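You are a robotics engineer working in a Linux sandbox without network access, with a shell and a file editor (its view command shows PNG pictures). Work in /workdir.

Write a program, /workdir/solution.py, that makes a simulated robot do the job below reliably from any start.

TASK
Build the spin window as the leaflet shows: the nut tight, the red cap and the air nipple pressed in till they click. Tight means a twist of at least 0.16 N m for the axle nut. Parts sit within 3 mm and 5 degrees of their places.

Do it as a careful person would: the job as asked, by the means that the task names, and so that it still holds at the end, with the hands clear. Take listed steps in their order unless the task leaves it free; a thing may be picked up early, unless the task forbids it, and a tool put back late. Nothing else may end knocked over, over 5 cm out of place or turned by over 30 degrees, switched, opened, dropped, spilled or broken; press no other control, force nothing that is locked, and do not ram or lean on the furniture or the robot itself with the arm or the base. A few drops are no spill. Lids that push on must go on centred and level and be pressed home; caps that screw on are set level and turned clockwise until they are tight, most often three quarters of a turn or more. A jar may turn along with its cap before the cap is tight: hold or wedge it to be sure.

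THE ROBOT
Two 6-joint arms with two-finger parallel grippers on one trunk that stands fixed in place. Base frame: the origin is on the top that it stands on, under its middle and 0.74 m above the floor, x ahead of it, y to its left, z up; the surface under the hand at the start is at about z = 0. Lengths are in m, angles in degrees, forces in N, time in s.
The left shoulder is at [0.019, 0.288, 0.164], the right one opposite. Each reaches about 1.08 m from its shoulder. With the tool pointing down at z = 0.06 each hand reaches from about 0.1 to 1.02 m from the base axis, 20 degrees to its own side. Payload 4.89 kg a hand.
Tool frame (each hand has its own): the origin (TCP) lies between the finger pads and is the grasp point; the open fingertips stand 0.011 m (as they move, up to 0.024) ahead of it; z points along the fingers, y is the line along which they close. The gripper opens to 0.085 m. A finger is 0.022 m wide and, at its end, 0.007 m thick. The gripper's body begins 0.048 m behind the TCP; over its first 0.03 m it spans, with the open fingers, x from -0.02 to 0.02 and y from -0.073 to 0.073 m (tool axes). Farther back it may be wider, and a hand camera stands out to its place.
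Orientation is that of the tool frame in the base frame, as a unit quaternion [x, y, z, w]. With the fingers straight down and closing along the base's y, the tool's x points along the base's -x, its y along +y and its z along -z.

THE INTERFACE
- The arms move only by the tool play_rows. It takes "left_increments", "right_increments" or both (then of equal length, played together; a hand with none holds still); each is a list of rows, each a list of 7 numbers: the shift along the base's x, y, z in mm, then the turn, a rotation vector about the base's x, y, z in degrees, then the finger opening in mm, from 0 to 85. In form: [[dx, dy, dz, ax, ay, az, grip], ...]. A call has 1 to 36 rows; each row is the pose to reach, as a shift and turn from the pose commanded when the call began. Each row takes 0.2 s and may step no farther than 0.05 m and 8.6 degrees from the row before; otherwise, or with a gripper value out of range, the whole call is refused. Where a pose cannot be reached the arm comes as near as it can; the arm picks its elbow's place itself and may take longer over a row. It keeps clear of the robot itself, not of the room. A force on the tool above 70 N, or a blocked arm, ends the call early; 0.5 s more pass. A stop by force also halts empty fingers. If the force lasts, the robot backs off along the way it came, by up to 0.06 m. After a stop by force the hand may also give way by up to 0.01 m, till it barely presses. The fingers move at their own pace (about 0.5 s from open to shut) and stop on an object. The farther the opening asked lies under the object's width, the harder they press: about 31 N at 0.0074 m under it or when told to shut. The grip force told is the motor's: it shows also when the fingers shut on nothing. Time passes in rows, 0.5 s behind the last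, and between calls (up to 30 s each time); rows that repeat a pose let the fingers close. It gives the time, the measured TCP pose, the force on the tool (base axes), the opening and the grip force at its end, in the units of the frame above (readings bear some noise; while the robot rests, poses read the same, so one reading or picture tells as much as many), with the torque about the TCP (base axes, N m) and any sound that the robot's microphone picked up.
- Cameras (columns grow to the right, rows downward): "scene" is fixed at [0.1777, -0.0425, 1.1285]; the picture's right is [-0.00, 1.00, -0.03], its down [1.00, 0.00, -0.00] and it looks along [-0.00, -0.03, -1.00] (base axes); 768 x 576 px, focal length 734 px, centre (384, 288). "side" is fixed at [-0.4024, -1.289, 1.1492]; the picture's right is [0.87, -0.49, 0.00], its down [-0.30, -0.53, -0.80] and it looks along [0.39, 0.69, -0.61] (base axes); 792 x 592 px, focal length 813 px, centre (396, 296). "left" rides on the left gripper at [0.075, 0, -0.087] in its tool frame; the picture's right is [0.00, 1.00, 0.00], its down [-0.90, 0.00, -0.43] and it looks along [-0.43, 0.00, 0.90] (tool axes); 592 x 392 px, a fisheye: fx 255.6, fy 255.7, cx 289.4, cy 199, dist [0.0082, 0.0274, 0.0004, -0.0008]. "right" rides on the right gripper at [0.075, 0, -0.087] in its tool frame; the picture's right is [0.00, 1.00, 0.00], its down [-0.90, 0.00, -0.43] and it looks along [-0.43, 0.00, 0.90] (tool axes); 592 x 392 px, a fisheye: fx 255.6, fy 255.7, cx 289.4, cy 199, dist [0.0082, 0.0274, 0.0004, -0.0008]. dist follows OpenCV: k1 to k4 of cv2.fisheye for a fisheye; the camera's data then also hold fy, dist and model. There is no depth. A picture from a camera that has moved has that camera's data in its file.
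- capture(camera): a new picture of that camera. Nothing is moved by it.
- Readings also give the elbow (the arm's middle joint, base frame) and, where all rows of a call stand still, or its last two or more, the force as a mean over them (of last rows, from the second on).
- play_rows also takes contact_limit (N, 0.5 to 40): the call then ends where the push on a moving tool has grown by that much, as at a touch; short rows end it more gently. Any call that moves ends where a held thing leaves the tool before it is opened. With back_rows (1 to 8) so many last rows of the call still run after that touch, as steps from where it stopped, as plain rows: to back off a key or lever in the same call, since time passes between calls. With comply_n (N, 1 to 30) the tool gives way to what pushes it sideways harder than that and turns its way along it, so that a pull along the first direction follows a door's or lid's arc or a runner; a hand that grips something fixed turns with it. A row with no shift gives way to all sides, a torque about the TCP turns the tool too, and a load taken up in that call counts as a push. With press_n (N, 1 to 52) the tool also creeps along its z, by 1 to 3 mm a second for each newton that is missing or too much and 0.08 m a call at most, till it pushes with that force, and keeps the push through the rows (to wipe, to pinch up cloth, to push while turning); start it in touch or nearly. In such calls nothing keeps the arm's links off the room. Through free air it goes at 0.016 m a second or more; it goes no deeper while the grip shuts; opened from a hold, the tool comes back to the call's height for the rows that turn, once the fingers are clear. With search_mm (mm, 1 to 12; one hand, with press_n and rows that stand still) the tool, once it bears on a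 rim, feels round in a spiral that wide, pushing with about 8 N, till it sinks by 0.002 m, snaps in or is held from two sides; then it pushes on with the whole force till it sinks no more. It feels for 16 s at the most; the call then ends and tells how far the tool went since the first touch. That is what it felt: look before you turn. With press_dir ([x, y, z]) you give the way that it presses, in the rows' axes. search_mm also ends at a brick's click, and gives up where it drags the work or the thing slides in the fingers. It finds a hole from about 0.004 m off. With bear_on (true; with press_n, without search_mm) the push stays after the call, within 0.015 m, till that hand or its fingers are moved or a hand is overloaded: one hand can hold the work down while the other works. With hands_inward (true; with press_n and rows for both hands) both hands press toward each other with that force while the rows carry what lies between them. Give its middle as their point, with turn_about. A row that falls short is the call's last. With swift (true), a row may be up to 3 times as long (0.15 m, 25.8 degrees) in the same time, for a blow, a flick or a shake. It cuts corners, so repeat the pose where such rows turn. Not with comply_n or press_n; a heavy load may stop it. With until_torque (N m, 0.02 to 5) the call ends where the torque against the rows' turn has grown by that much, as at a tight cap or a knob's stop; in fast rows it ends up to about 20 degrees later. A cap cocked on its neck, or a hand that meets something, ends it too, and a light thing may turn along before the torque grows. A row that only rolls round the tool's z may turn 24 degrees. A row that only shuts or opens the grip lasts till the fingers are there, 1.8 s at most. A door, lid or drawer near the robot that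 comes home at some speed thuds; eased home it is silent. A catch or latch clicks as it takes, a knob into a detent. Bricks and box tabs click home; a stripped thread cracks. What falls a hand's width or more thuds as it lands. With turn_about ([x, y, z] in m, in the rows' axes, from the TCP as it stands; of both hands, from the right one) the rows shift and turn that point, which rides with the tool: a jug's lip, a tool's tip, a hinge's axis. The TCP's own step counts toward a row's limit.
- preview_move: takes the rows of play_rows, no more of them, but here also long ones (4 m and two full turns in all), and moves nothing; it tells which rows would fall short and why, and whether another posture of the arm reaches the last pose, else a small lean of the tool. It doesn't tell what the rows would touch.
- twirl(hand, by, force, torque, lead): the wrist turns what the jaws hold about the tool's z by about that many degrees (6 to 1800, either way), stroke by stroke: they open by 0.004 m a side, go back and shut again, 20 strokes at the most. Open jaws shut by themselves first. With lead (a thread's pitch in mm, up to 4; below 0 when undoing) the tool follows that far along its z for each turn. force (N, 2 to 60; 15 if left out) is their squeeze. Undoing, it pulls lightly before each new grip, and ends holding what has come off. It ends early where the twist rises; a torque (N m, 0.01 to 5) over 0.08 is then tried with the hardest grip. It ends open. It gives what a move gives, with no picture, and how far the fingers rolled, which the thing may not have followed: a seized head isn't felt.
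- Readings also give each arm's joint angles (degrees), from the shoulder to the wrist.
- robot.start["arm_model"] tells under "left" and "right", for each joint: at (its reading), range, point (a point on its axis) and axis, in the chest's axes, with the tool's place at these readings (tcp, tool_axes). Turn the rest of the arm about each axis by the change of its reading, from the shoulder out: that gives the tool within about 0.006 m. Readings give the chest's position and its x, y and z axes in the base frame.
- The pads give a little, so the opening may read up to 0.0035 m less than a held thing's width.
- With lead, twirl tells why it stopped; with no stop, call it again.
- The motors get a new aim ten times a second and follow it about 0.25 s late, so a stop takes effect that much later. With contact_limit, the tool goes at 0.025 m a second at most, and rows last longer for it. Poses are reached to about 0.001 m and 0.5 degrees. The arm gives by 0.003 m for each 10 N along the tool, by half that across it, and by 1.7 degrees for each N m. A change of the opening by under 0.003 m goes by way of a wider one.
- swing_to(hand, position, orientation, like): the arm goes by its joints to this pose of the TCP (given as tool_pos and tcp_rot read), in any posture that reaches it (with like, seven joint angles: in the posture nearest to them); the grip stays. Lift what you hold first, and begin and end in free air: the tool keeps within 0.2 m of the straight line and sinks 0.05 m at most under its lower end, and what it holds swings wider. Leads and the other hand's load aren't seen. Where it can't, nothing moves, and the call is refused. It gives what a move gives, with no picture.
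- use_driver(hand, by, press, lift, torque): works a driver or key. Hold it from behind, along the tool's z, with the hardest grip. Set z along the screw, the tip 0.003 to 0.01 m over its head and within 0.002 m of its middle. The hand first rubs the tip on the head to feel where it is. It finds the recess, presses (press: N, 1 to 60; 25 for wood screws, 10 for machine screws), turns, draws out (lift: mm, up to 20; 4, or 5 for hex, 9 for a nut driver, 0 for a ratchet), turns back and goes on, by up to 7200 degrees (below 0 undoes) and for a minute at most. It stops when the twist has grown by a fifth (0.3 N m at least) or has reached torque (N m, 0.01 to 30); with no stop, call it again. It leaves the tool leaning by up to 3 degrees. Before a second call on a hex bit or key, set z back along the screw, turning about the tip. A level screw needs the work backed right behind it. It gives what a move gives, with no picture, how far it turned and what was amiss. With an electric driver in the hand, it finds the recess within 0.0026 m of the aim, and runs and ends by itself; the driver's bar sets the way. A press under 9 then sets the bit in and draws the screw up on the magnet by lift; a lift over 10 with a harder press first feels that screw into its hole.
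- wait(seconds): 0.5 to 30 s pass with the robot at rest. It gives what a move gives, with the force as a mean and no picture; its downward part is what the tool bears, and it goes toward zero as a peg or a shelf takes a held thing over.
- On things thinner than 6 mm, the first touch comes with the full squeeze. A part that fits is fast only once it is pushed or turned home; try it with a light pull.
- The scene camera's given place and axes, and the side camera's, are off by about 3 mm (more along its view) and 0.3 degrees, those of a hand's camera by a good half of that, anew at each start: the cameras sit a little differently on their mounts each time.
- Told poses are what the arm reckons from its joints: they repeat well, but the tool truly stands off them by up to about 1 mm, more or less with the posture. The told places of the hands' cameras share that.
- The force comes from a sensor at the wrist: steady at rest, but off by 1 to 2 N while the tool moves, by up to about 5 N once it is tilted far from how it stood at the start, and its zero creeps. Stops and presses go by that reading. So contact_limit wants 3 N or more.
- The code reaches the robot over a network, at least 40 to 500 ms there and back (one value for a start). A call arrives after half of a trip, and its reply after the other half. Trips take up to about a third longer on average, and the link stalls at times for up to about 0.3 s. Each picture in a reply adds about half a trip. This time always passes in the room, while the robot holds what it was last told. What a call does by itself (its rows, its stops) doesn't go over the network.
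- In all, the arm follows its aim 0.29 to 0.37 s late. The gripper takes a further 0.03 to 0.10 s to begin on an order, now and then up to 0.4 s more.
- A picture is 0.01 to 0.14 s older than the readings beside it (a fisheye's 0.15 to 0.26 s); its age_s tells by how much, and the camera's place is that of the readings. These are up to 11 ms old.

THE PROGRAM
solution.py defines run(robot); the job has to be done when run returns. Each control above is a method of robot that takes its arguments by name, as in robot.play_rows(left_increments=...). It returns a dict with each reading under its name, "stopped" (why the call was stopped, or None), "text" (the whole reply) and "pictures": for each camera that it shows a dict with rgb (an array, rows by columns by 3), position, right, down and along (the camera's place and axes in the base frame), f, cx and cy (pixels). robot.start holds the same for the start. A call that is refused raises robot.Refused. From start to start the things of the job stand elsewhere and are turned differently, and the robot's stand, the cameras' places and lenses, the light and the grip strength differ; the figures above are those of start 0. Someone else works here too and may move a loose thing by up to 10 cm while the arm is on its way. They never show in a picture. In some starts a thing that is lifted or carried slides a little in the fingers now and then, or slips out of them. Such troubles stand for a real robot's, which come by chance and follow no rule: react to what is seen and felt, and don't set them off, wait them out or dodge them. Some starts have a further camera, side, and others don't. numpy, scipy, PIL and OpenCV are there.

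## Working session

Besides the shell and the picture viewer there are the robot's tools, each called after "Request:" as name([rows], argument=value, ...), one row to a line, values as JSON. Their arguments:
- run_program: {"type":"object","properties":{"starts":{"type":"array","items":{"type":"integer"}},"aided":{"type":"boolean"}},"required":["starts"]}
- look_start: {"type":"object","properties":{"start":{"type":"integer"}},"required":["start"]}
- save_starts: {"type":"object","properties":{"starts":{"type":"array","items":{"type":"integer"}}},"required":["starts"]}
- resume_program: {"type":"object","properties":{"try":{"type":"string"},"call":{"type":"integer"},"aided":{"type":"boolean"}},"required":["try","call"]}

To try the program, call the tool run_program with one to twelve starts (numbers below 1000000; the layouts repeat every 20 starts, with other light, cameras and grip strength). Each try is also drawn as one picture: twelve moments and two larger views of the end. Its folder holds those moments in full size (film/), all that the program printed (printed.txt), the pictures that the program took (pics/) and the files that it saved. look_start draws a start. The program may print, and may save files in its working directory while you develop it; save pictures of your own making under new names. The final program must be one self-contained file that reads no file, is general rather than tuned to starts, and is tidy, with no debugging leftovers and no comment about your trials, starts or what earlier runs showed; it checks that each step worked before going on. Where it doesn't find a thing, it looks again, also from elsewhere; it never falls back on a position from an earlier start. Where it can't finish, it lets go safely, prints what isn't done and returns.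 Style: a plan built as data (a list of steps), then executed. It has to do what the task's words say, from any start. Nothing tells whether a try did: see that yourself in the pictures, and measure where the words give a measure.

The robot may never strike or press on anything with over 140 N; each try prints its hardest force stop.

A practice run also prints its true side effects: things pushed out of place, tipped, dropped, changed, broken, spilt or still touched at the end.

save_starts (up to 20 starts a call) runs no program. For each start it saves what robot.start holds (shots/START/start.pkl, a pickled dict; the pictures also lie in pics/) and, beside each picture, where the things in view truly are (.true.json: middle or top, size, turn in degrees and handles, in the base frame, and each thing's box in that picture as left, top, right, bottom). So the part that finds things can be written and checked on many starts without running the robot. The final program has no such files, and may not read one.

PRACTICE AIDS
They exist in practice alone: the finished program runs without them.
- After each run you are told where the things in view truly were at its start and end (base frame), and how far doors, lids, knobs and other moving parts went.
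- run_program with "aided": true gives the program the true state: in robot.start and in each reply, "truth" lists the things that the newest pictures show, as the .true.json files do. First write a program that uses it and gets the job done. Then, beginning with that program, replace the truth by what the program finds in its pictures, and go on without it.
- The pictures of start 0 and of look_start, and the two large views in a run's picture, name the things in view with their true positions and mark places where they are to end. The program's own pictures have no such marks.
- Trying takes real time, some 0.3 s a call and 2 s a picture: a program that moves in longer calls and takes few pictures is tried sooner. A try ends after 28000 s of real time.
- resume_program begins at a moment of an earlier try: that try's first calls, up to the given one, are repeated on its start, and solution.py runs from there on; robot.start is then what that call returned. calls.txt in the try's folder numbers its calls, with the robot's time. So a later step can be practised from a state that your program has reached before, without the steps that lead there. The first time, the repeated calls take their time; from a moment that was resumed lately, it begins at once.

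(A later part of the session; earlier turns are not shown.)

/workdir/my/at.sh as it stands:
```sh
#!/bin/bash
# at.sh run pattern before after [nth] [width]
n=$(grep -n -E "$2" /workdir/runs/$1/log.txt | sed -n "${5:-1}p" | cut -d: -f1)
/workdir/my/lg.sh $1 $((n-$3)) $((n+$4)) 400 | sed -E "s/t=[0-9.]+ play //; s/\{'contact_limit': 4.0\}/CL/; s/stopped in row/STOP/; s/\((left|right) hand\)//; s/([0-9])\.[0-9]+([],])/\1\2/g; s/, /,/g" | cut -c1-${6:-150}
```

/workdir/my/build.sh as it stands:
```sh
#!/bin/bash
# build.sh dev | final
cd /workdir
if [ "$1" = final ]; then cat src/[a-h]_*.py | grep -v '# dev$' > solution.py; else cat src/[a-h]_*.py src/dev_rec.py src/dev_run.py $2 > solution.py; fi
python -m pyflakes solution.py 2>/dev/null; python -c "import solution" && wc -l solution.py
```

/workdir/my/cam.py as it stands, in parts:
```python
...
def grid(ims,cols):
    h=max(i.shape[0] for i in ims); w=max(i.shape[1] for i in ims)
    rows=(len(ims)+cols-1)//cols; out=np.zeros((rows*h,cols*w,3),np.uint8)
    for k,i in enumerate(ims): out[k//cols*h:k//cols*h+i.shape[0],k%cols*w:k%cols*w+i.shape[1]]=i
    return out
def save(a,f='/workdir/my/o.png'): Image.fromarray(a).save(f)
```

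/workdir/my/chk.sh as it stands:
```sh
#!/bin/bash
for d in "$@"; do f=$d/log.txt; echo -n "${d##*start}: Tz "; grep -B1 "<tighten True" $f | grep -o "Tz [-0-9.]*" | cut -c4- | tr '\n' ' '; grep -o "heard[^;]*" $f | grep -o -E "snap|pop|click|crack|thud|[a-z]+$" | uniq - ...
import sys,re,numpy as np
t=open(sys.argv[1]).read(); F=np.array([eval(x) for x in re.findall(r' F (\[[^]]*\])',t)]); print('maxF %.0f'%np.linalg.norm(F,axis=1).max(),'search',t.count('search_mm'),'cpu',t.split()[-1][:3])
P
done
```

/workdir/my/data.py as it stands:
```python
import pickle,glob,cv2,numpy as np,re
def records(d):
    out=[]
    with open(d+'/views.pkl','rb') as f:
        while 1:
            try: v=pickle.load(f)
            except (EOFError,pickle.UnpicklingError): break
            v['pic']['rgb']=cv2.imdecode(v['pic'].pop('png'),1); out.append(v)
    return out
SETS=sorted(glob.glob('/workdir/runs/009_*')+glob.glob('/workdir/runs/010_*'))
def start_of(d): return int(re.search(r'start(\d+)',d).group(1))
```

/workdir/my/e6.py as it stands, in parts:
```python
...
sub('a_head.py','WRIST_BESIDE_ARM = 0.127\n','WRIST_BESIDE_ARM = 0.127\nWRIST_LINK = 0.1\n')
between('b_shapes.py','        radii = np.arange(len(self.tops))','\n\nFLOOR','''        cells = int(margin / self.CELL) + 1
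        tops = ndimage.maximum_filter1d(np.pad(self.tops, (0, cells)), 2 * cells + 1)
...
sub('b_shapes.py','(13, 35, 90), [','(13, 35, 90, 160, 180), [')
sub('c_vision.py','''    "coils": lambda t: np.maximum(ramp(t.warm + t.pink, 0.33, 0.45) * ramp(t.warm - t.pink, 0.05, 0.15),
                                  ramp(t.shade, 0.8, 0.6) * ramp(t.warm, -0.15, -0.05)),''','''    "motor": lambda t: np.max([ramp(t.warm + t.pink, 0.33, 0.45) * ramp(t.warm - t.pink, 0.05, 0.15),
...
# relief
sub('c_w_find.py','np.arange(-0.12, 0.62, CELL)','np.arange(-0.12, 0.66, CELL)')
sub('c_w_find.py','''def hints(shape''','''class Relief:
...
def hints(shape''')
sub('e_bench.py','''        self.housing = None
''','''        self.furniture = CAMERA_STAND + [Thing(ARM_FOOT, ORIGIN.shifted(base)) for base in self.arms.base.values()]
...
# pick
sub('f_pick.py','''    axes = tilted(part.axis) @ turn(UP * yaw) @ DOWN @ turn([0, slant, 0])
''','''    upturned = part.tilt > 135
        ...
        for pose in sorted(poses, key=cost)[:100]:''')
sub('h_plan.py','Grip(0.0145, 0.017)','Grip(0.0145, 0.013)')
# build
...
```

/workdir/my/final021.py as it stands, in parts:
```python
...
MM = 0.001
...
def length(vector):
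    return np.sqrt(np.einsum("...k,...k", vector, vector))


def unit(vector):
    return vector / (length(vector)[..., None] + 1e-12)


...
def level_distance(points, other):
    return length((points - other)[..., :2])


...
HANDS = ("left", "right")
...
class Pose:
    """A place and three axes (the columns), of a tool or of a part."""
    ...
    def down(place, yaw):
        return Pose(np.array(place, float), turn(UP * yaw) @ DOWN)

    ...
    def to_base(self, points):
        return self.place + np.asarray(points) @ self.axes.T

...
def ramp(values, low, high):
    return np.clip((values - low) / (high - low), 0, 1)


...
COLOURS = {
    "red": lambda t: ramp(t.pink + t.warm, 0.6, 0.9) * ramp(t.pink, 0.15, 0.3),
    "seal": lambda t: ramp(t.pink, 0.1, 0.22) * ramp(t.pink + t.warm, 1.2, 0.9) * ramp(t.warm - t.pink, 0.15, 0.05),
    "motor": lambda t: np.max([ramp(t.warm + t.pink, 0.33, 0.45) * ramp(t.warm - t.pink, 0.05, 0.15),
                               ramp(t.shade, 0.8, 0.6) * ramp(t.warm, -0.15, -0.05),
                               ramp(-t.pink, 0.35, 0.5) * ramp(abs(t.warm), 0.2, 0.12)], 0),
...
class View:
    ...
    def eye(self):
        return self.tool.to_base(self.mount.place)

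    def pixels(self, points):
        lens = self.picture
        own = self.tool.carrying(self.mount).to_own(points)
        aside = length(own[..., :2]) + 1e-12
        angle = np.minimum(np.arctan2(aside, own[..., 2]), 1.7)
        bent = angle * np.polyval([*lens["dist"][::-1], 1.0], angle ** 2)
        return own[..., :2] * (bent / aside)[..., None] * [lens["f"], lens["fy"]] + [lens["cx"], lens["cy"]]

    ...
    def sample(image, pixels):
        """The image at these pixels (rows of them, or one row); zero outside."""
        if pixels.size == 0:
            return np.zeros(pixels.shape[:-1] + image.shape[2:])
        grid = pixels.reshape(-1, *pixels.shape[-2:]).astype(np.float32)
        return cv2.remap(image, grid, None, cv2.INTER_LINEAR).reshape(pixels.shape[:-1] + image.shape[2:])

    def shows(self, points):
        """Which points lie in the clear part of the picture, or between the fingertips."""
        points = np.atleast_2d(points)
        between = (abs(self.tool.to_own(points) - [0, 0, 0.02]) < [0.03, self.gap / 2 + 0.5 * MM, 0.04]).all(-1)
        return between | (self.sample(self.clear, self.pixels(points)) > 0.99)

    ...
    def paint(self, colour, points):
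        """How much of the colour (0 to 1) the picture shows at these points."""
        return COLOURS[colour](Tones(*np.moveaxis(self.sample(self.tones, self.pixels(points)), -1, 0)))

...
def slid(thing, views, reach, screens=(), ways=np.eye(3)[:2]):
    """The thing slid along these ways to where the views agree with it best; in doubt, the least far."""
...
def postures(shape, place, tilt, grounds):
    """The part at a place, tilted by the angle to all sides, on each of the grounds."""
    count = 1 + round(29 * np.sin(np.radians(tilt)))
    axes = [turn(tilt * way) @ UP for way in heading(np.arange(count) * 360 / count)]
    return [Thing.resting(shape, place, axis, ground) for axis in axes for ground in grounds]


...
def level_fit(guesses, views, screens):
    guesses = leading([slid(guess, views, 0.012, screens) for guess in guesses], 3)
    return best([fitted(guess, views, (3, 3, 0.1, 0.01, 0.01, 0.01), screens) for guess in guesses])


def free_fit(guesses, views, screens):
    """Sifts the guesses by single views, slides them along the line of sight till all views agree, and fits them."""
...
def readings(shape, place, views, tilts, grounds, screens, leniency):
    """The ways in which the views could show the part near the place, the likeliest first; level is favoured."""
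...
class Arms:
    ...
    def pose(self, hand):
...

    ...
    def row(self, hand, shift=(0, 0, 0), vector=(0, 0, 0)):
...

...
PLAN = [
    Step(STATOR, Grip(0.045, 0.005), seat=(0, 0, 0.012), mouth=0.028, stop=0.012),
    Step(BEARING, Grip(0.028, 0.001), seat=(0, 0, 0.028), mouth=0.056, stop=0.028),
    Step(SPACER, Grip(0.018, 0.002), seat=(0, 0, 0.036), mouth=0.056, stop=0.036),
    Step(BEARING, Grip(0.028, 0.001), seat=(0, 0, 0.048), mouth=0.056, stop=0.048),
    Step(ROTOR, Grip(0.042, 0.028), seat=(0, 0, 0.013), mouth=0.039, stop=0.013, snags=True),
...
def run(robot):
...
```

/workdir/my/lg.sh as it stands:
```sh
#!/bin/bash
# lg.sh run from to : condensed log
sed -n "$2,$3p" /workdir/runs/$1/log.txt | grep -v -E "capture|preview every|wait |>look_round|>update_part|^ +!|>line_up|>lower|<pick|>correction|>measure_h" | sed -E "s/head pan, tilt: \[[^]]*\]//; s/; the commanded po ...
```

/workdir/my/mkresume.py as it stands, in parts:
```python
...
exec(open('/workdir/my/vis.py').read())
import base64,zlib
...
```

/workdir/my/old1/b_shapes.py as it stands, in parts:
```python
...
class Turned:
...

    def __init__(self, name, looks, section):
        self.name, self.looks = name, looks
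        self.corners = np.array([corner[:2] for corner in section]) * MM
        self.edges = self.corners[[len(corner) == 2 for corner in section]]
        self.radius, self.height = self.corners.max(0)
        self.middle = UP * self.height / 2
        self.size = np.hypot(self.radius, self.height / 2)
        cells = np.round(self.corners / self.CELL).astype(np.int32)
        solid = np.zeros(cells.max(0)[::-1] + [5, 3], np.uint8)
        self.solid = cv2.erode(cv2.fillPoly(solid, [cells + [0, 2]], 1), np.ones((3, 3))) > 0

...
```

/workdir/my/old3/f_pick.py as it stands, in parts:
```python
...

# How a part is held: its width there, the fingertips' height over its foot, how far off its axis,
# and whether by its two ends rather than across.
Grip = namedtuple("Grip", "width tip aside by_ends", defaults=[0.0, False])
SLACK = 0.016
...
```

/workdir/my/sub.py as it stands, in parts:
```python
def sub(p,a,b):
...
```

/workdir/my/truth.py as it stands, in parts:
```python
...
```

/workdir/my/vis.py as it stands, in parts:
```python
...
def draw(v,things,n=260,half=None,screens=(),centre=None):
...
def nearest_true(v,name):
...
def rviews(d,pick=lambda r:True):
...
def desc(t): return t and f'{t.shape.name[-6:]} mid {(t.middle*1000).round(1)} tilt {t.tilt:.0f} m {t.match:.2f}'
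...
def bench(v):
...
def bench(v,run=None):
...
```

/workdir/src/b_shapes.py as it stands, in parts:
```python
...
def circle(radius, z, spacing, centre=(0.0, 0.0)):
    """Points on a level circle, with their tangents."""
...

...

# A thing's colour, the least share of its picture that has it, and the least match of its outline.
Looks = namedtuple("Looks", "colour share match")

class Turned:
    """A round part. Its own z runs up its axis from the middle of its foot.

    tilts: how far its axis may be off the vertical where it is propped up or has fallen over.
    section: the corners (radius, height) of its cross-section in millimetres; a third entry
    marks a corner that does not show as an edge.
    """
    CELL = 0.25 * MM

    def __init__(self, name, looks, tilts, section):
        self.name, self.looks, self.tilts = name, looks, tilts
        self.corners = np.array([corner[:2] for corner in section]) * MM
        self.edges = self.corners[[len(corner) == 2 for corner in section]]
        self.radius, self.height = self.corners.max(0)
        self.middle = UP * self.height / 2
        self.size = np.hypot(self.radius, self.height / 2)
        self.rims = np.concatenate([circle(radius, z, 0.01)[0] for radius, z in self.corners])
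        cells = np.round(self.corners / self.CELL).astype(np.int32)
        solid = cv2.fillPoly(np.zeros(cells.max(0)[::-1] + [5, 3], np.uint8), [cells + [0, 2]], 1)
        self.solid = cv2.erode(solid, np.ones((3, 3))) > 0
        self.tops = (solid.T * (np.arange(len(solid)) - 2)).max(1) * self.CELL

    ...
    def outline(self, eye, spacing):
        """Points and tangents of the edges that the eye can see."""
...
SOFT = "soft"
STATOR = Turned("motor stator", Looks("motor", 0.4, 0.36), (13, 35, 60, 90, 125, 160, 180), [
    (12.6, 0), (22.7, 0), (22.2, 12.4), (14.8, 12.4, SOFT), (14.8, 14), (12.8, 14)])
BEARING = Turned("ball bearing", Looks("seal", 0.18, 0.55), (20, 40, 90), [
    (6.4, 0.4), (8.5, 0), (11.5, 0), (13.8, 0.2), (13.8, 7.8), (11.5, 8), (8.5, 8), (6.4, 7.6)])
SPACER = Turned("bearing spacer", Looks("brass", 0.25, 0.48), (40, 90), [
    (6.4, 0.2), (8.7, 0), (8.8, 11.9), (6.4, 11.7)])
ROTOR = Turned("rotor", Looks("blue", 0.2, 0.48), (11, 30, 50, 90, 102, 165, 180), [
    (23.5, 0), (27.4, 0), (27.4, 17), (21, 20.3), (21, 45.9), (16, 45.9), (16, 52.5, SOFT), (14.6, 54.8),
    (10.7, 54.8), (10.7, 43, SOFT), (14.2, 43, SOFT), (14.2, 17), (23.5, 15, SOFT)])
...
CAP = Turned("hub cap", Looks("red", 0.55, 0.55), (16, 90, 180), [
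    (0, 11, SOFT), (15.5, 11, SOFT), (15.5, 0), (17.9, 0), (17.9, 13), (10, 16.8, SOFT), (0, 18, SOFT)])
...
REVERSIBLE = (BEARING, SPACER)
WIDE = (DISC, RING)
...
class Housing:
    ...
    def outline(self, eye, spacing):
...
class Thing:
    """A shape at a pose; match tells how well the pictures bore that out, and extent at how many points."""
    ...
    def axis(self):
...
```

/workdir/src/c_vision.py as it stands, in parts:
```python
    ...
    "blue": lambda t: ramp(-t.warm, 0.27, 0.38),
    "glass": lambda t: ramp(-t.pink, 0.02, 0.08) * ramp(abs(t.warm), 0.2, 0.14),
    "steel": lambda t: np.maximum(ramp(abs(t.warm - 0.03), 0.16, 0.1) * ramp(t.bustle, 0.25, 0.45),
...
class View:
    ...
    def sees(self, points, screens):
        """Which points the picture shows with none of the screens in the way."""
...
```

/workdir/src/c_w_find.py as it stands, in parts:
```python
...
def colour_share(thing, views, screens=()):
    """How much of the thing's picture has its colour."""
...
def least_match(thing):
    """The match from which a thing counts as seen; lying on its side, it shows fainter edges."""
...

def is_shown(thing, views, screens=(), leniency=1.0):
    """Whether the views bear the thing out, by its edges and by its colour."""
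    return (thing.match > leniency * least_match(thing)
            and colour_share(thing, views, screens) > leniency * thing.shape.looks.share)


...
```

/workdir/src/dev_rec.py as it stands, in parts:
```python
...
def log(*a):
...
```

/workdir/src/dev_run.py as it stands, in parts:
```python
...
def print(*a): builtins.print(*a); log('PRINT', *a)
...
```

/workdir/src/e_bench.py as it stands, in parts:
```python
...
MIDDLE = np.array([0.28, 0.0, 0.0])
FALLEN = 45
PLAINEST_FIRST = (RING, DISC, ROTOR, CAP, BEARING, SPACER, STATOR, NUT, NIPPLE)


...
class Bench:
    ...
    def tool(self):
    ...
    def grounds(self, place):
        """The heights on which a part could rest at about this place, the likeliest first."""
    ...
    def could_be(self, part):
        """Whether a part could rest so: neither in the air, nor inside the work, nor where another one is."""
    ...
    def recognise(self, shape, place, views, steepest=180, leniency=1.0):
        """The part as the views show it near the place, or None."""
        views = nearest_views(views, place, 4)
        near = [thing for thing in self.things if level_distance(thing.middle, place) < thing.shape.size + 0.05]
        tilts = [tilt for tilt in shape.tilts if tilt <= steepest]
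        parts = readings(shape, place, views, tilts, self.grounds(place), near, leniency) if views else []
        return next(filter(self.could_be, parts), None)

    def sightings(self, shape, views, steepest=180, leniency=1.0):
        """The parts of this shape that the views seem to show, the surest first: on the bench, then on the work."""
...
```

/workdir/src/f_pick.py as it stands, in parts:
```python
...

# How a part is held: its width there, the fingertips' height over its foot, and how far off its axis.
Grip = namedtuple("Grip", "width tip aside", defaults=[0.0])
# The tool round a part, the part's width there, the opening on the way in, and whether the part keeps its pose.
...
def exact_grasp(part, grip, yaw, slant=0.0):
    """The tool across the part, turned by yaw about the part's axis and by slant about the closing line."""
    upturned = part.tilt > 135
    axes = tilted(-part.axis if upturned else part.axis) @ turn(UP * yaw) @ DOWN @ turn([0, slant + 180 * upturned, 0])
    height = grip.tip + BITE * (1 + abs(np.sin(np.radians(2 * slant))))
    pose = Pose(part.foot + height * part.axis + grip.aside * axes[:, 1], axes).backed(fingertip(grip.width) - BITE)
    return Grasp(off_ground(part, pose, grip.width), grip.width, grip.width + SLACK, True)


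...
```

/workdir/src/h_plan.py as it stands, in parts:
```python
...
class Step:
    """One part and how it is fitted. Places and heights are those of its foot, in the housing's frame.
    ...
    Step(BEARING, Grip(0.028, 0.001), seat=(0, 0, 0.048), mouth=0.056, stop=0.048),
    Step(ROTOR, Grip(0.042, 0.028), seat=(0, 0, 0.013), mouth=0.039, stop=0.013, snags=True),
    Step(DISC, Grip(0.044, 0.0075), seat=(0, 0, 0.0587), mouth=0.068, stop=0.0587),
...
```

View /workdir/my/o.png

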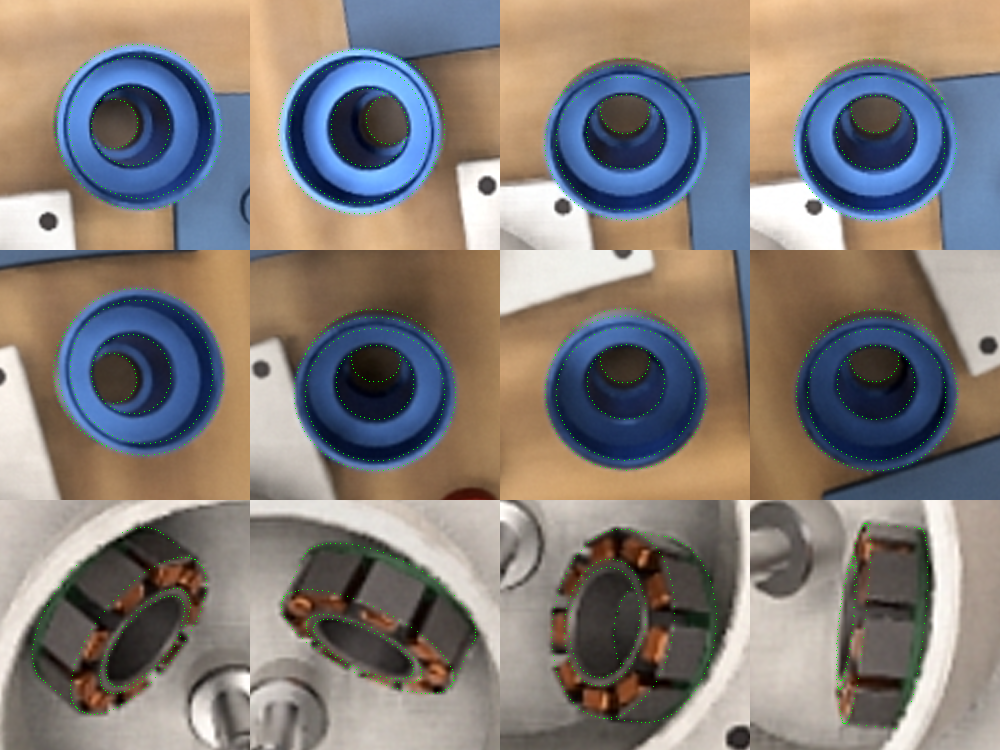

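```bash
cd /workdir; nproc; cat > my/tiltbench.py <<'E'
exec(open('/workdir/my/vis.py').read())
from multiprocessing import Pool
import itertools
GEN=(12,25,40,60,78,90,102,125,145,165,180)
OLD={s:getattr(s,'tilts',None) for s in PLAINEST_FIRST}
def job(run):
    out=[]
    V=rviews(run,lambda r:r['tag'].endswith('place/look_round') and r['truth'])
    groups=[]
    for v in V:
        if groups and v.n-groups[-1][-1].n<=6 and len(groups[-1])<3: groups[-1].append(v)
        else: groups.append([v])
    seen=set()
    for vs in groups:
        sh=PLAN[min(len(vs[0].fixtures),9)].shape; c=np.mean([v.tool.place for v in vs],0)
        ts=[[t for t in v.truth if t['name']==sh.name and level_distance(np.array(t['centre']),c)<0.03] for v in vs]
        if not all(ts): continue
        t=max(ts[0],key=lambda t:t['centre'][2])
        if not any(u['centre']==t['centre'] for u in ts[-1]): continue
        key=(sh.name,tuple(t['centre']))
        if key in seen: continue
        seen.add(key)
        if t['tilt']<1 and run[:3] not in ('022','023'): continue
        B=bench(vs[0],run); m=np.array(t['centre']); row=[]
        if any(length(b.middle-m)<0.003 for b in B.built): continue
        tt=min(t['tilt'],180-t['tilt']) if sh in REVERSIBLE else t['tilt']
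        for tl in (OLD[sh],[x for x in ((5,)*(sh in WIDE)+GEN) if x<=90 or sh not in REVERSIBLE]):
            sh.tilts=tl; t0=time.process_time(); p=B.recognise(sh,m+[.003,-.003,0],vs)
            pt=p and (min(p.tilt,180-p.tilt) if sh in REVERSIBLE else p.tilt)
            ok='none' if not p else 'ok' if length(p.middle-m)<0.005 and abs(pt-tt)<(9 if tt>2 else 3) else 'BAD'
            row.append((ok,desc(p),time.process_time()-t0))
        out.append((run,vs[0].n,sh.name,t['tilt'],m*1000,row))
    return out
if __name__=='__main__':
    runs=[os.path.basename(d) for p in sys.argv[1:] for d in sorted(glob.glob(f'/workdir/runs/{p}_*'))]
    R=sum(Pool(os.cpu_count()).map(job,runs,1),[]); pickle.dump(R,open('/tmp/tb.pkl','wb'))
    from collections import Counter
    for k in (0,1): print(Counter(r[5][k][0] for r in R),np.mean([r[5][k][2] for r in R]))
    for r in R:
        if r[5][0][0]!='ok' or r[5][1][0]!='ok': print(r[0][:3]+r[0][9:],*r[1:5],'|',*[f'{x[0]} {x[1][11:] if x[0]=="BAD" else ""}' for x in r[5]])
E
timeout 3000 python my/tiltbench.py 019 022 023 2>&1 | tail -40
```

```text
2
Still running in the background as job /tmp/bash_jobs.1000/88bb8a7c0a11 (pid 11292).
```

```bash
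cat /tmp/bash_jobs.1000/88bb8a7c0a11/stdout | cut -c1-170
```

```text
2
Counter({'ok': 318, 'BAD': 5}) 1.5402459842817324
Counter({'ok': 319, 'BAD': 4}) 3.217153493095977
019140 774 air nipple 90 [ 340. -149.    7.] | BAD [ 340.6 -150.5    5.6] tilt 76 m 0.35 BAD [ 340.7 -150.6    5.3] tilt 74 m 0.35
019144 579 hub cap 31 [410. -33.  17.] | BAD [407.6 -33.3  17. ] tilt 0 m 0.65 ok 
019146 175 ball bearing 14 [293. 205.  15.] | BAD [292.7 203.5  17.9] tilt 0 m 0.85 BAD [292.7 203.5  17.9] tilt 0 m 0.85
019152 341 bearing spacer 90 [188. -27.   9.] | BAD [189.1 -26.8   6. ] tilt 0 m 0.50 BAD [189.1 -26.8   6. ] tilt 0 m 0.50
019159 135 motor stator 180 [238. 114.   7.] | BAD [238.6 114.    7. ] tilt 0 m 0.80 BAD [238.6 114.    7. ] tilt 0 m 0.80
```

```bash
cd /workdir; grep -h "TRUE motor stator" runs/019_start159/log.txt | cut -c1-100 | tail -3; for d in runs/0*; do [ -f $d/log.txt ] && grep -H "TRUE motor stator.*tilt 1[0-9][0-9]" $d/log.txt | head -1 | cut -c1-130; done
cat > /tmp/t.py <<'E'
exec(open('/workdir/my/vis.py').read())
run='019_start159'
V=rviews(run,lambda r:r['n'] in (135,139,143)); m=np.array([.238,.114,.007]); B=bench(V[0],run)
p=B.recognise(STATOR,m,V); q=free_fit(postures(STATOR,m,180,[0]),V,[]); print(desc(p),p.extent,desc(q),q.extent)
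U=rviews(run,lambda r:r['tag'].endswith('place/look_round'))[:3]; u=nearest_true(U[0],'motor stator'); u=level_fit([u],U,[])
save(grid([draw(v,[p],n=250) for v in V]+[draw(V[0],[q],n=250)]+[draw(v,[u],n=250) for v in U],4))
E
python /tmp/t.py
```

```text
      TRUE motor stator [216.0, -15.0, 43.0] [0.035, 0.05] tilt 180 yaw -177.0
      TRUE motor stator [216.0, -16.0, 19.0] [0.012, 0.026] tilt 180 yaw -178.0
      TRUE motor stator [215.0, -16.0, 19.0] [0.012, 0.026] tilt 180 yaw -178.0
runs/016_start105/log.txt:      TRUE motor stator [176.0, 15.0, 7.0] [0.0, 0.014] tilt 180 yaw 93.0
runs/016_start115/log.txt:      TRUE motor stator [315.0, 145.0, 15.0] [0.008, 0.022] tilt 180 yaw 7.0
runs/018_start159/log.txt:      TRUE motor stator [171.0, 160.0, 7.0] [0.0, 0.014] tilt 180 yaw -126.0
runs/019_start159/log.txt:      TRUE motor stator [238.0, 114.0, 7.0] [0.0, 0.014] tilt 180 yaw -137.0
stator mid [238.6 114.    7. ] tilt 0 m 0.80 707 stator mid [238.4 113.9   7.5] tilt 178 m 0.82 525
```

View /workdir/my/o.png

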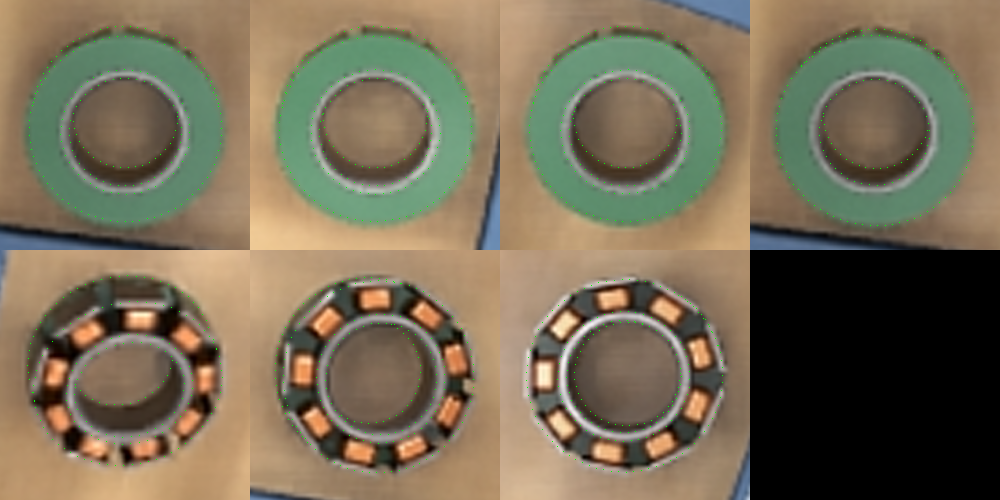

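```bash
cd /workdir; cat > my/tilts.sh <<'E'
#!/bin/bash
# last true tilt of each part, where it is not level (aided dev runs)
for d in "$@"; do [ -f $d/log.txt ] && grep -q "PRINT The spin" $d/log.txt && for n in "motor stator" rotor "glass disc" "axle nut" "hub cap" "guard ring" "air nipple"; do grep "TRUE $n" $d/log.txt | tail -1 | grep -v "tilt [0-2] " | sed "s|^ *|$d |"; done; done
E
chmod +x my/tilts.sh; my/tilts.sh runs/01[4-9]* runs/02*
cat > /tmp/t.py <<'E'
exec(open('/workdir/my/vis.py').read())
COLOURS['green']=lambda t: ramp(-t.pink, 0.35, 0.5) * ramp(abs(t.warm), 0.2, 0.12)
COLOURS['g2']=lambda t: ramp(-t.pink, 0.2, 0.35) * ramp(abs(t.warm), 0.25, 0.15)
res={0:[],180:[]}
for d in sorted(glob.glob('/workdir/runs/01[689]_*')+glob.glob('/workdir/runs/022_*')):
    run=os.path.basename(d)
    if not os.path.exists(d+'/views.pkl'): continue
    for v in rviews(run,lambda r:r['tag'].startswith('do') and r['state'] and not r['state']['fixtures'] and r['truth']):
        t=[t for t in v.truth if t['name']=='motor stator']
        if not t or 2<t[0]['tilt']<178: continue
        m=np.array(t[0]['centre'])
        if length(m-v.eye)>0.27: continue
        P=Thing(STATOR,Pose(m-STATOR.middle,np.eye(3))); P=slid(P,[v],0.002)
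        if P.match<0.4: continue
        f=P.pose.to_base(circle(0.018,0.014,0.003)[0]); f=f[v.shows(f)]
        if len(f)>10: res[0 if t[0]['tilt']<90 else 180].append((v.paint('green',f).mean(),v.paint('g2',f).mean(),*v.sample(v.tones,v.pixels(f)).mean(0)[:2]))
for k,a in res.items(): print(k,len(a)); print(np.percentile(a,[0,5,50,95,100],axis=0).T)
E
python /tmp/t.py
```

```text
runs/019_start159 TRUE motor stator [215.0, -16.0, 19.0] [0.012, 0.026] tilt 180 yaw -178.0
0 377
[[ 0.    0.    0.    0.    0.05]
 [ 0.    0.    0.    0.04  0.13]
 [ 0.21  0.3   0.39  0.51  0.56]
 [-0.12 -0.09 -0.02  0.05  0.14]]
180 140
[[ 0.02  0.27  1.    1.    1.  ]
 [ 0.86  0.96  1.    1.    1.  ]
 [-0.07 -0.07 -0.04 -0.01 -0.  ]
 [-0.76 -0.72 -0.55 -0.39 -0.34]]
```

```bash
cd /workdir; cat > /tmp/e.py <<'E'
import sys,re; sys.path.insert(0,'/workdir/my')
from sub import *
p='/workdir/src/b_shapes.py'; s=open(p).read()
s=re.sub(r'(Looks\("\w+", [\d.]+, [\d.]+\)|None), \([\d, ]*\), \[',r'\1, [',s); open(p,'w').write(s)
sub('b_shapes.py','''    tilts: how far its axis may be off the vertical where it is propped up or has fallen over.
''','')
sub('b_shapes.py','''name, looks, tilts, section):
        self.name, self.looks, self.tilts = name, looks, tilts''','''name, looks, section):
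        self.name, self.looks = name, looks''')
sub('b_shapes.py','''# A thing's colour, the least share of its picture that has it, and the least match of its outline.
Looks = namedtuple("Looks", "colour share match")''','''# A thing's colour, the least share of its picture that has it, the least match of its outline,
# and, where the outline is the same either way up, the colour that only its underside has.
Looks = namedtuple("Looks", "colour share match underside", defaults=[None])''')
sub('b_shapes.py','Looks("motor", 0.4, 0.36)','Looks("motor", 0.4, 0.36, underside="green")')
sub('c_vision.py','''    "glass": lambda''','''    "green": lambda t: ramp(-t.pink, 0.2, 0.35) * ramp(abs(t.warm), 0.25, 0.15),
    "glass": lambda''')
sub('c_w_find.py','''def is_shown(thing, views, screens=(), leniency=1.0):
    """Whether the views bear the thing out, by its edges and by its colour."""
    return (thing.match > leniency * least_match(thing)
            and colour_share(thing, views, screens) > leniency * thing.shape.looks.share)
''','''def is_other_way_up(part, views, screens):
    """Whether the views show the underside's colour on what is taken for the top, or miss it on the underside."""
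    evidence = [0.0]
    for view in views:
        facing = unit(view.eye - part.middle) @ part.axis
        face = part.pose.to_base(circle(0.8 * part.shape.radius, part.shape.height * (facing > 0), 0.003)[0])
        evidence.append(facing * (view.paint(part.shape.looks.underside, face[view.sees(face, screens)]) - 0.5))
    return np.hstack(evidence).mean() > 0.02


def is_shown(thing, views, screens=(), leniency=1.0):
    """Whether the views bear the thing out, by its edges and by its colours."""
    return (thing.match > leniency * least_match(thing)
            and colour_share(thing, views, screens) > leniency * thing.shape.looks.share
            and not (thing.shape.looks.underside and is_other_way_up(thing, views, screens)))
''')
sub('e_bench.py','''FALLEN = 45
''','''FALLEN = 45
TILTS = (5, 12, 25, 40, 60, 78, 90, 102, 125, 145, 165, 180)
''')
sub('e_bench.py','''[tilt for tilt in shape.tilts if tilt <= steepest]''','''[tilt for tilt in TILTS if tilt <= min(steepest, 90 if shape in REVERSIBLE else 180)]''')
sub('f_pick.py','''# How a part is held: its width there, the fingertips' height over its foot, and how far off its axis.
Grip = namedtuple("Grip", "width tip aside", defaults=[0.0])''','''# How a part is held: its width there, the fingertips' height over its foot, how far off its axis,
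# and another grip if it needs one when it lies upside down.
Grip = namedtuple("Grip", "width tip aside upturned", defaults=[0.0, None])''')
sub('f_pick.py','''    upturned = part.tilt > 135
''','''    upturned = part.tilt > 135
    grip = grip.upturned if upturned and grip.upturned else grip
''')
sub('h_plan.py','''Step(ROTOR, Grip(0.042, 0.028), seat=(0, 0, 0.013), mouth=0.039, stop=0.013, snags=True),''','''Step(ROTOR, Grip(0.042, 0.028, upturned=Grip(0.055, 0.002)), seat=(0, 0, 0.013), mouth=0.039, stop=0.013,
         snags=True),''')
E
python /tmp/e.py; grep -n "Turned(" src/b_shapes.py | cut -c1-130; my/build.sh dev; cat my/surlib.py | head -30; grep -n "tilts" my/smoke*.py my/heldlib.py
sed -i 's/for tl in (OLD\[sh\],.*/for tl in (0,):/; s/sh.tilts=tl; //; s/for k in (0,1): print/for k in (0,): print/; s/ or r\[5\]\[1\]\[0\]!=.ok.//; s/if t\[.tilt.\]<1 and run\[:3\] not in (.022.,.023.)/if t["tilt"]<1 and sh is not STATOR and run[:3] not in ("022",)/' my/tiltbench.py; timeout 560 python my/tiltbench.py 016 018 019 022 023 2>&1 | tail -20 | cut -c1-150
```

```text
91:STATOR = Turned("motor stator", Looks("motor", 0.4, 0.36, underside="green"), [
93:BEARING = Turned("ball bearing", Looks("seal", 0.18, 0.55), [
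95:SPACER = Turned("bearing spacer", Looks("brass", 0.25, 0.48), [
97:ROTOR = Turned("rotor", Looks("blue", 0.2, 0.48), [
100:DISC = Turned("glass disc", Looks("glass", 0.15, 0.52), [
102:NUT = Turned("axle nut", Looks("steel", 0.4, 0.47), [
104:CAP = Turned("hub cap", Looks("red", 0.55, 0.55), [
106:RING = Turned("guard ring", Looks("black", 0.45, 0.58), [
108:NIPPLE = Turned("air nipple", Looks("brass", 0.3, 0.28), [
114:CUP = Turned("cup", Looks("white", 0.4, 0.4), [(56, 12, SOFT), (61.9, 12, SOFT), (61.9, 48.9), (56, 48.9)])
115:AXLE = Turned("axle", None, [(0, 12), (12, 12), (12, 28), (6, 28), (6, 55), (4, 55), (4, 72), (0, 72)])
116:ARM_FOOT = Turned("arm's foot", None, [(0, 0), (90, 0), (90, 250), (0, 250)])
1787 solution.py
from vis import *
SV=pickle.load(open('/workdir/my/survey.pkl','rb'))
mk=lambda t:None if t is None else Thing(SH[t[0]],Pose(t[1],t[2]))
def sviews(run):
    out=[]; mounts={h:Pose(CAMERA_PLACE,CAMERA_AXES) for h in HANDS}
    for r in SV[run]:
        h=r['hand']; pic=dict(r['pic']); pic['rgb']=cv2.imdecode(pic.pop('png'),1)
        v=View(pic,r['reading'][h+'_tool_pos'],r['reading'][h+'_finger_gap'],mounts[h]); v.n=r['n']; v.truth=r['truth']; v.hand=h; v.tag=r['tag']; v.state=r['state']; out.append(v)
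    return out
def groups(V):
    G=[]
    for v in V:
        if G and G[-1][0].tag==v.tag and G[-1][0].hand==v.hand and len(G[-1])<6: G[-1].append(v)
        else: G.append([v])
    return G
```

```bash
cd /workdir; pkill -f tiltbench; (python my/tiltbench.py 016 018 019 022 023 2>&1 | tail -20 | cut -c1-150 > /tmp/tb.out; cat /tmp/tb.out)
```

```text
Still running in the background as job /tmp/bash_jobs.1000/ece5702fe44f (pid 13603).
```

```bash
cd /workdir; cat /tmp/tb.out; cat > my/surbench.py <<'E'
exec(open('/workdir/my/vis.py').read())
from multiprocessing import Pool
def job(run):
    V=rviews(run,lambda r:r['tag']=='survey'); v=rviews(run,lambda r:r['tag'].startswith('do') and r['n']<100)
    if not v: return run,'skip'
    v=v[0]; B=bench(v,run); old=B.loose; B.loose=[]
    for shape in sorted([s.shape for s in PLAN],key=PLAINEST_FIRST.index): B.loose+=islice(B.sightings(shape,V,steepest=20),1)
    return run,len(B.loose),[o.shape.name for o in old if not any(map(o.is_at,B.loose))]
runs=[os.path.basename(d) for p in sys.argv[1:] for d in sorted(glob.glob(f'/workdir/runs/{p}_*'))]
R=Pool(2).map(job,runs,1); print(len(R),[r for r in R if r[1]!=10 or r[2]])
E
timeout 570 python my/surbench.py 022 023
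```

```text
Counter({'ok': 291, 'BAD': 5}) 3.954717654199325
016112 665 hub cap 16 [ 172. -111.   14.] | BAD [ 171.5 -110.7    9. ] tilt 0 m 0.84
016117 84 motor stator 11 [167. 269.  11.] | BAD [167.3 269.4   7. ] tilt 0 m 0.63
019140 774 air nipple 90 [ 340. -149.    7.] | BAD [ 340.7 -150.6    5.3] tilt 74 m 0.35
019146 175 ball bearing 14 [293. 205.  15.] | BAD [292.7 203.5  17.9] tilt 0 m 0.85
019152 341 bearing spacer 90 [188. -27.   9.] | BAD [189.1 -26.8   6. ] tilt 0 m 0.50
24 [('023_start180', 9, ['air nipple']), ('023_start189', 9, ['air nipple', 'glass disc', 'bearing spacer', 'ball bearing', 'ball bearing', 'guard ring']), ('023_start191', 10, ['glass disc', 'bearing spacer', 'ball bearing', 'ball bearing']), ('023_start196', 10, ['glass disc'])]
```

```bash
cd /workdir; python - <<'E'
s=open('/workdir/my/surbench.py').read()
s=s.replace("    v=v[0];","    M={r['hand']:r['state']['mount'] for r in records('/workdir/runs/'+run) if r['hand'] in HANDS}\n    for x in V: x.mount=Pose(*M[x.hand])\n    v=v[0];").replace("{p}_*","{p}*")
open('/workdir/my/surbench.py','w').write(s)
E
python my/surbench.py 023_start180 023_start189 023_start191 023_start196
cat > /tmp/t.py <<'E'
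exec(open('/workdir/my/vis.py').read())
for run,n,sh,m in (('016_start112',665,CAP,(172,-111,14)),('016_start117',84,STATOR,(167,269,11)),('019_start146',175,BEARING,(293,205,15)),('019_start152',341,SPACER,(188,-27,9))):
    V=rviews(run,lambda r:n<=r['n']<n+22); print(run,[v.n for v in V]); B=bench(V[0],run)
    print('  ',desc(B.recognise(sh,np.array(m)*MM,V[:3])))
E
python /tmp/t.py
```

```text
4 []
016_start112 [665, 669, 673, 678]
   ub cap mid [ 171.5 -110.6    9. ] tilt 0 m 0.83
016_start117 [84, 88, 92, 97]
   stator mid [167.3 269.4   7. ] tilt 0 m 0.64
019_start146 [175, 179, 183, 188, 196]
   earing mid [293.2 204.5  12. ] tilt 0 m 0.85
019_start152 [341, 345, 349, 354]
   spacer mid [189.2 -25.9  14. ] tilt 0 m 0.51
```

```bash
cd /workdir; cat > /tmp/t.py <<'E'
exec(open('/workdir/my/vis.py').read())
ims=[]
for run,n,sh,m in (('016_start112',665,CAP,(172,-111,14)),('016_start117',84,STATOR,(167,269,11)),('019_start146',175,BEARING,(293,205,15)),('019_start152',341,SPACER,(188,-27,9))):
    V=rviews(run,lambda r:n<=r['n']<n+10); B=bench(V[0],run); m=np.array(m)*MM
    R=readings(sh,m,V,[t for t in TILTS if t<=90],B.grounds(m),[],1.0)
    print(run,[t['tilt'] for v in V for t in v.truth if t['name']==sh.name]); [print('  ',desc(r),r.extent,B.could_be(r)) for r in R[:4]]
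    ims+=[draw(v,[R[0]],n=165) for v in V]
save(grid(ims,6))
E
python /tmp/t.py; grep -h "<update_part hub cap" runs/016_start112/log.txt runs/022_start172/log.txt | head
```

```text
016_start112 [16, 16, 16]
   ub cap mid [ 171.5 -110.6    9. ] tilt 0 m 0.83 277 True
   ub cap mid [ 171.4 -110.9   12.8] tilt 16 m 0.88 261 True
   ub cap mid [ 171.4 -110.9   12.8] tilt 15 m 0.88 260 True
   ub cap mid [ 171.4 -110.9   12.8] tilt 16 m 0.88 260 True
016_start117 [11, 11, 11]
   stator mid [167.3 269.4   7. ] tilt 0 m 0.64 715 True
   stator mid [167.2 269.2   9.3] tilt 10 m 0.68 714 True
   stator mid [167.2 269.2   9.4] tilt 11 m 0.68 712 True
   stator mid [167.2 269.2   9.3] tilt 10 m 0.68 714 True
019_start146 [14, 0, 14, 0, 14, 0]
   earing mid [293.2 204.5  12. ] tilt 0 m 0.85 549 True
   earing mid [292.8 204.9  14.2] tilt 14 m 0.89 553 True
   earing mid [292.8 204.9  14.2] tilt 14 m 0.89 552 True
   earing mid [292.8 204.9  14.2] tilt 14 m 0.89 552 True
019_start152 [90, 90, 90]
   spacer mid [189.2 -25.9  14. ] tilt 0 m 0.51 248 True
   spacer mid [188.9 -26.1   8.6] tilt 93 m 0.45 240 True
   spacer mid [189.3 -28.9   2.2] tilt 41 m 0.50 237 False
   spacer mid [189.5 -26.4  12.8] tilt 15 m 0.52 254 True
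   <update_part hub cap foot [ 171.3  -110.8     0.03] tilt 0.0 m 0.83
    <update_part hub cap foot [ 173.79 -111.09    4.91] tilt 16.2 m 0.87
   <update_part hub cap foot [308.    30.07  73.05] tilt 10.8 m 0.71
    <update_part hub cap foot [306.98  30.41  73.02] tilt 0.0 m 0.67
   <update_part hub cap foot [ 173.9  -111.19    4.51] tilt 15.8 m 0.89
    <update_part hub cap foot [ 174.05 -111.15    4.74] tilt 16.8 m 0.88
```

View /workdir/my/o.png

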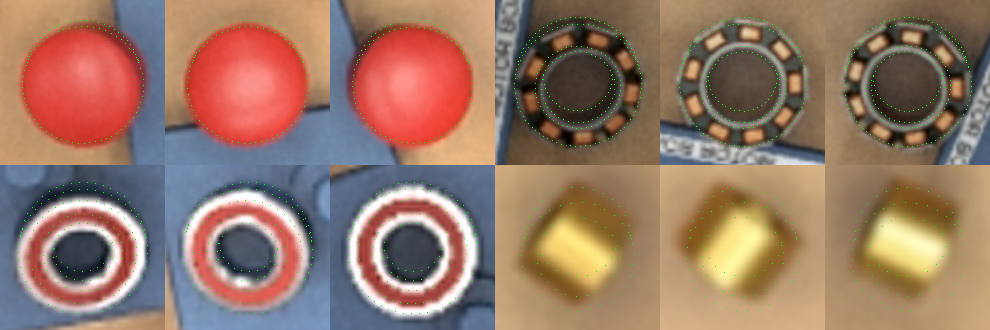

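```bash
cd /workdir; grep -h "PRINT The spin\|PRINT Not fitted" runs/016_start117/log.txt runs/019_start146/log.txt runs/019_start152/log.txt; python my/mkresume.py 023_start183 316; echo "PLAN[5:] = []" >> /tmp/resume.py; my/build.sh dev /tmp/resume.py
```

```text
PRINT The spin window is built.
PRINT The spin window is built.
PRINT Not fitted: guard ring, air nipple.
1798 solution.py
```

Request:
resume_program(try="023_start183", call=315, aided=true)

```text
start 183: the program ran to its end; ended at 933 s after 244 calls; force stops 0; side effects: none; picture: runs/024_start183/film.png
truly, at the start (base frame, m): window housing middle [0.334, -0.104, 0.036], turned -94.0 degrees; motor stator middle [0.393, 0.196, 0.015], turned -104.0 degrees; ball bearing middle [0.288, 0.078, 0.018], turned -93.0 degrees; bearing spacer middle [0.358, 0.074, 0.02], turned -93.0 degrees; ball bearing middle [0.291, 0.141, 0.018], turned -93.0 degrees; rotor middle [0.139, 0.14, 0.027], turned -59.0 degrees; glass disc middle [0.388, -0.293, 0.022], turned -89.0 degrees; guard ring middle [0.371, -0.496, 0.02], turned -96.0 degrees; axle nut middle [0.276, -0.249, 0.024], turned -108.0 degrees; hub cap middle [0.463, -0.108, 0.009], turned 135.0 degrees; air nipple middle [0.217, -0.102, 0.021], turned 23.0 degrees; leaflet middle [0.638, -0.068, 0.133], turned -94.0 degrees; blue t-shirt middle [0.619, -0.493, 0.044], its own corners (two of the hem, then the upper outer ends) [[0.618, -0.37, 0.002], [0.626, -0.512, 0.001], [0.523, -0.391, 0.001], [0.676, -0.421, 0.001]], the middle of its top edge [0.585, -0.629, 0.005], 13% lying open; grey t-shirt middle [0.614, 0.302, 0.054], its own corners (two of the hem, then the upper outer ends) [[0.585, 0.214, 0.002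], [0.603, 0.262, 0.001], [0.675, 0.199, 0.017], [0.657, 0.23, 0.005]], the middle of its top edge [0.619, 0.332, 0.098], 10% lying open; motor board middle [0.361, 0.134, 0.011], turned -93.0 degrees; glass board middle [0.339, -0.371, 0.01], turned -89.0 degrees
truly, at the end (base frame, m): window housing middle [0.334, -0.104, 0.036], turned -94.0 degrees; motor stator middle [0.336, -0.085, 0.019], turned 169.0 degrees; ball bearing middle [0.335, -0.084, 0.032], turned 149.0 degrees; bearing spacer middle [0.335, -0.085, 0.042], turned -120.0 degrees; ball bearing middle [0.336, -0.084, 0.052], turned -123.0 degrees; rotor middle [0.335, -0.084, 0.04], turned -35.0 degrees; glass disc middle [0.388, -0.293, 0.022], turned -89.0 degrees; guard ring middle [0.371, -0.496, 0.02], turned -96.0 degrees; axle nut middle [0.276, -0.249, 0.024], turned -108.0 degrees; hub cap middle [0.463, -0.108, 0.009], turned 135.0 degrees; air nipple middle [0.217, -0.102, 0.021], turned 23.0 degrees; grey t-shirt middle [0.614, 0.302, 0.054], its own corners (two of the hem, then the upper outer ends) [[0.585, 0.214, 0.002], [0.603, 0.262, 0.001], [0.675, 0.199, 0.017], [0.657, 0.23, 0.005]], the middle of its top edge [0.619, 0.332, 0.098], 10% lying open; motor board middle [0.361, 0.135, 0.011], turned -93.0 degrees
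Trying again, as the rotor has to be put down and taken anew.
Trying again, as the rotor is not in the fingers.
Trying again, as the rotor has to be put down and taken anew.
Trying again, as the rotor has to be put down and taken anew.
Trying again, as the rotor has to be put down and taken anew.
The spin window is built.
```

```bash
cd /workdir; python my/mkresume.py 023_start185 109; echo "PLAN[1:] = []" >> /tmp/resume.py; my/build.sh dev /tmp/resume.py
```

```text
1798 solution.py
```

Request:
resume_program(try="023_start185", call=108, aided=true)

```text
start 185: the program ran to its end; ended at 330 s after 91 calls; force stops 0; side effects: none; picture: runs/025_start185/film.png
truly, at the start (base frame, m): window housing middle [0.283, -0.086, 0.036], turned -20.0 degrees; motor stator middle [0.082, 0.132, 0.007], turned -21.0 degrees; ball bearing middle [0.181, 0.078, 0.018], turned -92.0 degrees; bearing spacer middle [0.251, 0.075, 0.02], turned -92.0 degrees; ball bearing middle [0.184, 0.141, 0.018], turned -92.0 degrees; rotor middle [0.385, 0.096, 0.033], turned -107.0 degrees; glass disc middle [0.304, -0.303, 0.022], turned -94.0 degrees; guard ring middle [0.231, -0.465, 0.02], turned -92.0 degrees; axle nut middle [0.109, -0.107, 0.016], turned 1.0 degrees; hub cap middle [0.212, -0.255, 0.017], turned -58.0 degrees; air nipple middle [0.314, 0.097, 0.029], turned 20.0 degrees; blue t-shirt middle [0.519, -0.493, 0.044], its own corners (two of the hem, then the upper outer ends) [[0.518, -0.37, 0.002], [0.526, -0.512, 0.001], [0.423, -0.391, 0.001], [0.576, -0.421, 0.001]], the middle of its top edge [0.485, -0.63, 0.005], 13% lying open; leaflet middle [0.549, -0.082, 0.133], turned -95.0 degrees; grey t-shirt middle [0.514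, 0.302, 0.054], its own corners (two of the hem, then the upper outer ends) [[0.485, 0.214, 0.002], [0.503, 0.262, 0.001], [0.575, 0.199, 0.017], [0.557, 0.23, 0.005]], the middle of its top edge [0.519, 0.332, 0.098], 10% lying open; glass board middle [0.249, -0.377, 0.01], turned -94.0 degrees; end mill board middle [0.445, -0.445, 0.717], turned -90.0 degrees
truly, at the end (base frame, m): window housing middle [0.283, -0.086, 0.036], turned -20.0 degrees; motor stator middle [0.264, -0.078, 0.019], turned -30.0 degrees; ball bearing middle [0.181, 0.078, 0.018], turned -92.0 degrees; bearing spacer middle [0.251, 0.075, 0.02], turned -92.0 degrees; ball bearing middle [0.184, 0.141, 0.018], turned -92.0 degrees; rotor middle [0.385, 0.096, 0.033], turned -107.0 degrees; glass disc middle [0.304, -0.303, 0.022], turned -94.0 degrees; guard ring middle [0.231, -0.465, 0.02], turned -92.0 degrees; axle nut middle [0.109, -0.107, 0.016], turned 1.0 degrees; hub cap middle [0.212, -0.255, 0.017], turned -58.0 degrees; air nipple middle [0.314, 0.097, 0.029], turned 20.0 degrees; grey t-shirt middle [0.514, 0.302, 0.054], its own corners (two of the hem, then the upper outer ends) [[0.485, 0.214, 0.002], [0.503, 0.262, 0.001], [0.575, 0.199, 0.017], [0.557, 0.23, 0.005]], the middle of its top edge [0.519, 0.332, 0.098], 10% lying open; motor board middle [0.253, 0.135, 0.011], turned -92.0 degrees
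The spin window is built.
```

```bash
cd /workdir; grep -h "PRINT\|TRUE rotor" runs/024_start183/log.txt | cut -c1-100; grep -h "TRUE motor stator" runs/025_start185/log.txt | tail -1; my/chk.sh runs/024_* runs/025_*; my/at.sh 024_start183 "PRINT.*is not in the fingers" 12 0 1 200 | grep "#" | grep -v preview | tail -4; mkdir -p my/old6; cp src/* my/old6/ 2>/dev/null
```

```text
      TRUE rotor [246.0, 17.0, 27.0] [0.0, 0.055] tilt 180 yaw 170.0
PRINT Trying again, as the rotor has to be put down and taken anew.
      TRUE rotor [134.0, 96.0, 25.0] [-0.013, 0.062] tilt 103 yaw -137.0
PRINT Trying again, as the rotor is not in the fingers.
      TRUE rotor [137.0, 100.0, 25.0] [-0.013, 0.062] tilt 103 yaw -141.0
PRINT Trying again, as the rotor has to be put down and taken anew.
      TRUE rotor [140.0, 99.0, 24.0] [-0.015, 0.063] tilt 103 yaw -127.0
PRINT Trying again, as the rotor has to be put down and taken anew.
      TRUE rotor [140.0, 101.0, 24.0] [-0.015, 0.063] tilt 103 yaw -132.0
PRINT Trying again, as the rotor has to be put down and taken anew.
      TRUE rotor [140.0, 99.0, 27.0] [0.0, 0.055] tilt 0 yaw -14.0
      TRUE rotor [336.0, -85.0, 113.0] [0.086, 0.141] tilt 0 yaw -35.0
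      TRUE rotor [335.0, -84.0, 74.0] [0.047, 0.101] tilt 0 yaw -35.0
      TRUE rotor [335.0, -84.0, 40.0] [0.013, 0.068] tilt 0 yaw -35.0
PRINT The spin window is built.
      TRUE motor stator [264.0, -78.0, 19.0] [0.012, 0.026] tilt 0 yaw -30.0
183: Tz 0 maxF 7 search 0 cpu 111
185: Tz 0 maxF 3 search 1 cpu 23.
 #98 l 1x[-4,0,-6,-0,0,-0,58] -> [170,96,92] F [-2,-2,1] g 58.5 0.0
 #99 l 18x[-36,-0,-56,0,0,0,58] CL -> [133,95,37] F [-3,-2,1] g 58.5 0.1
 #100 l 2x[0,0,0,0,0,0,34] -> [133,95,37] F [-3,-2,1] g 52.9 36.2
```

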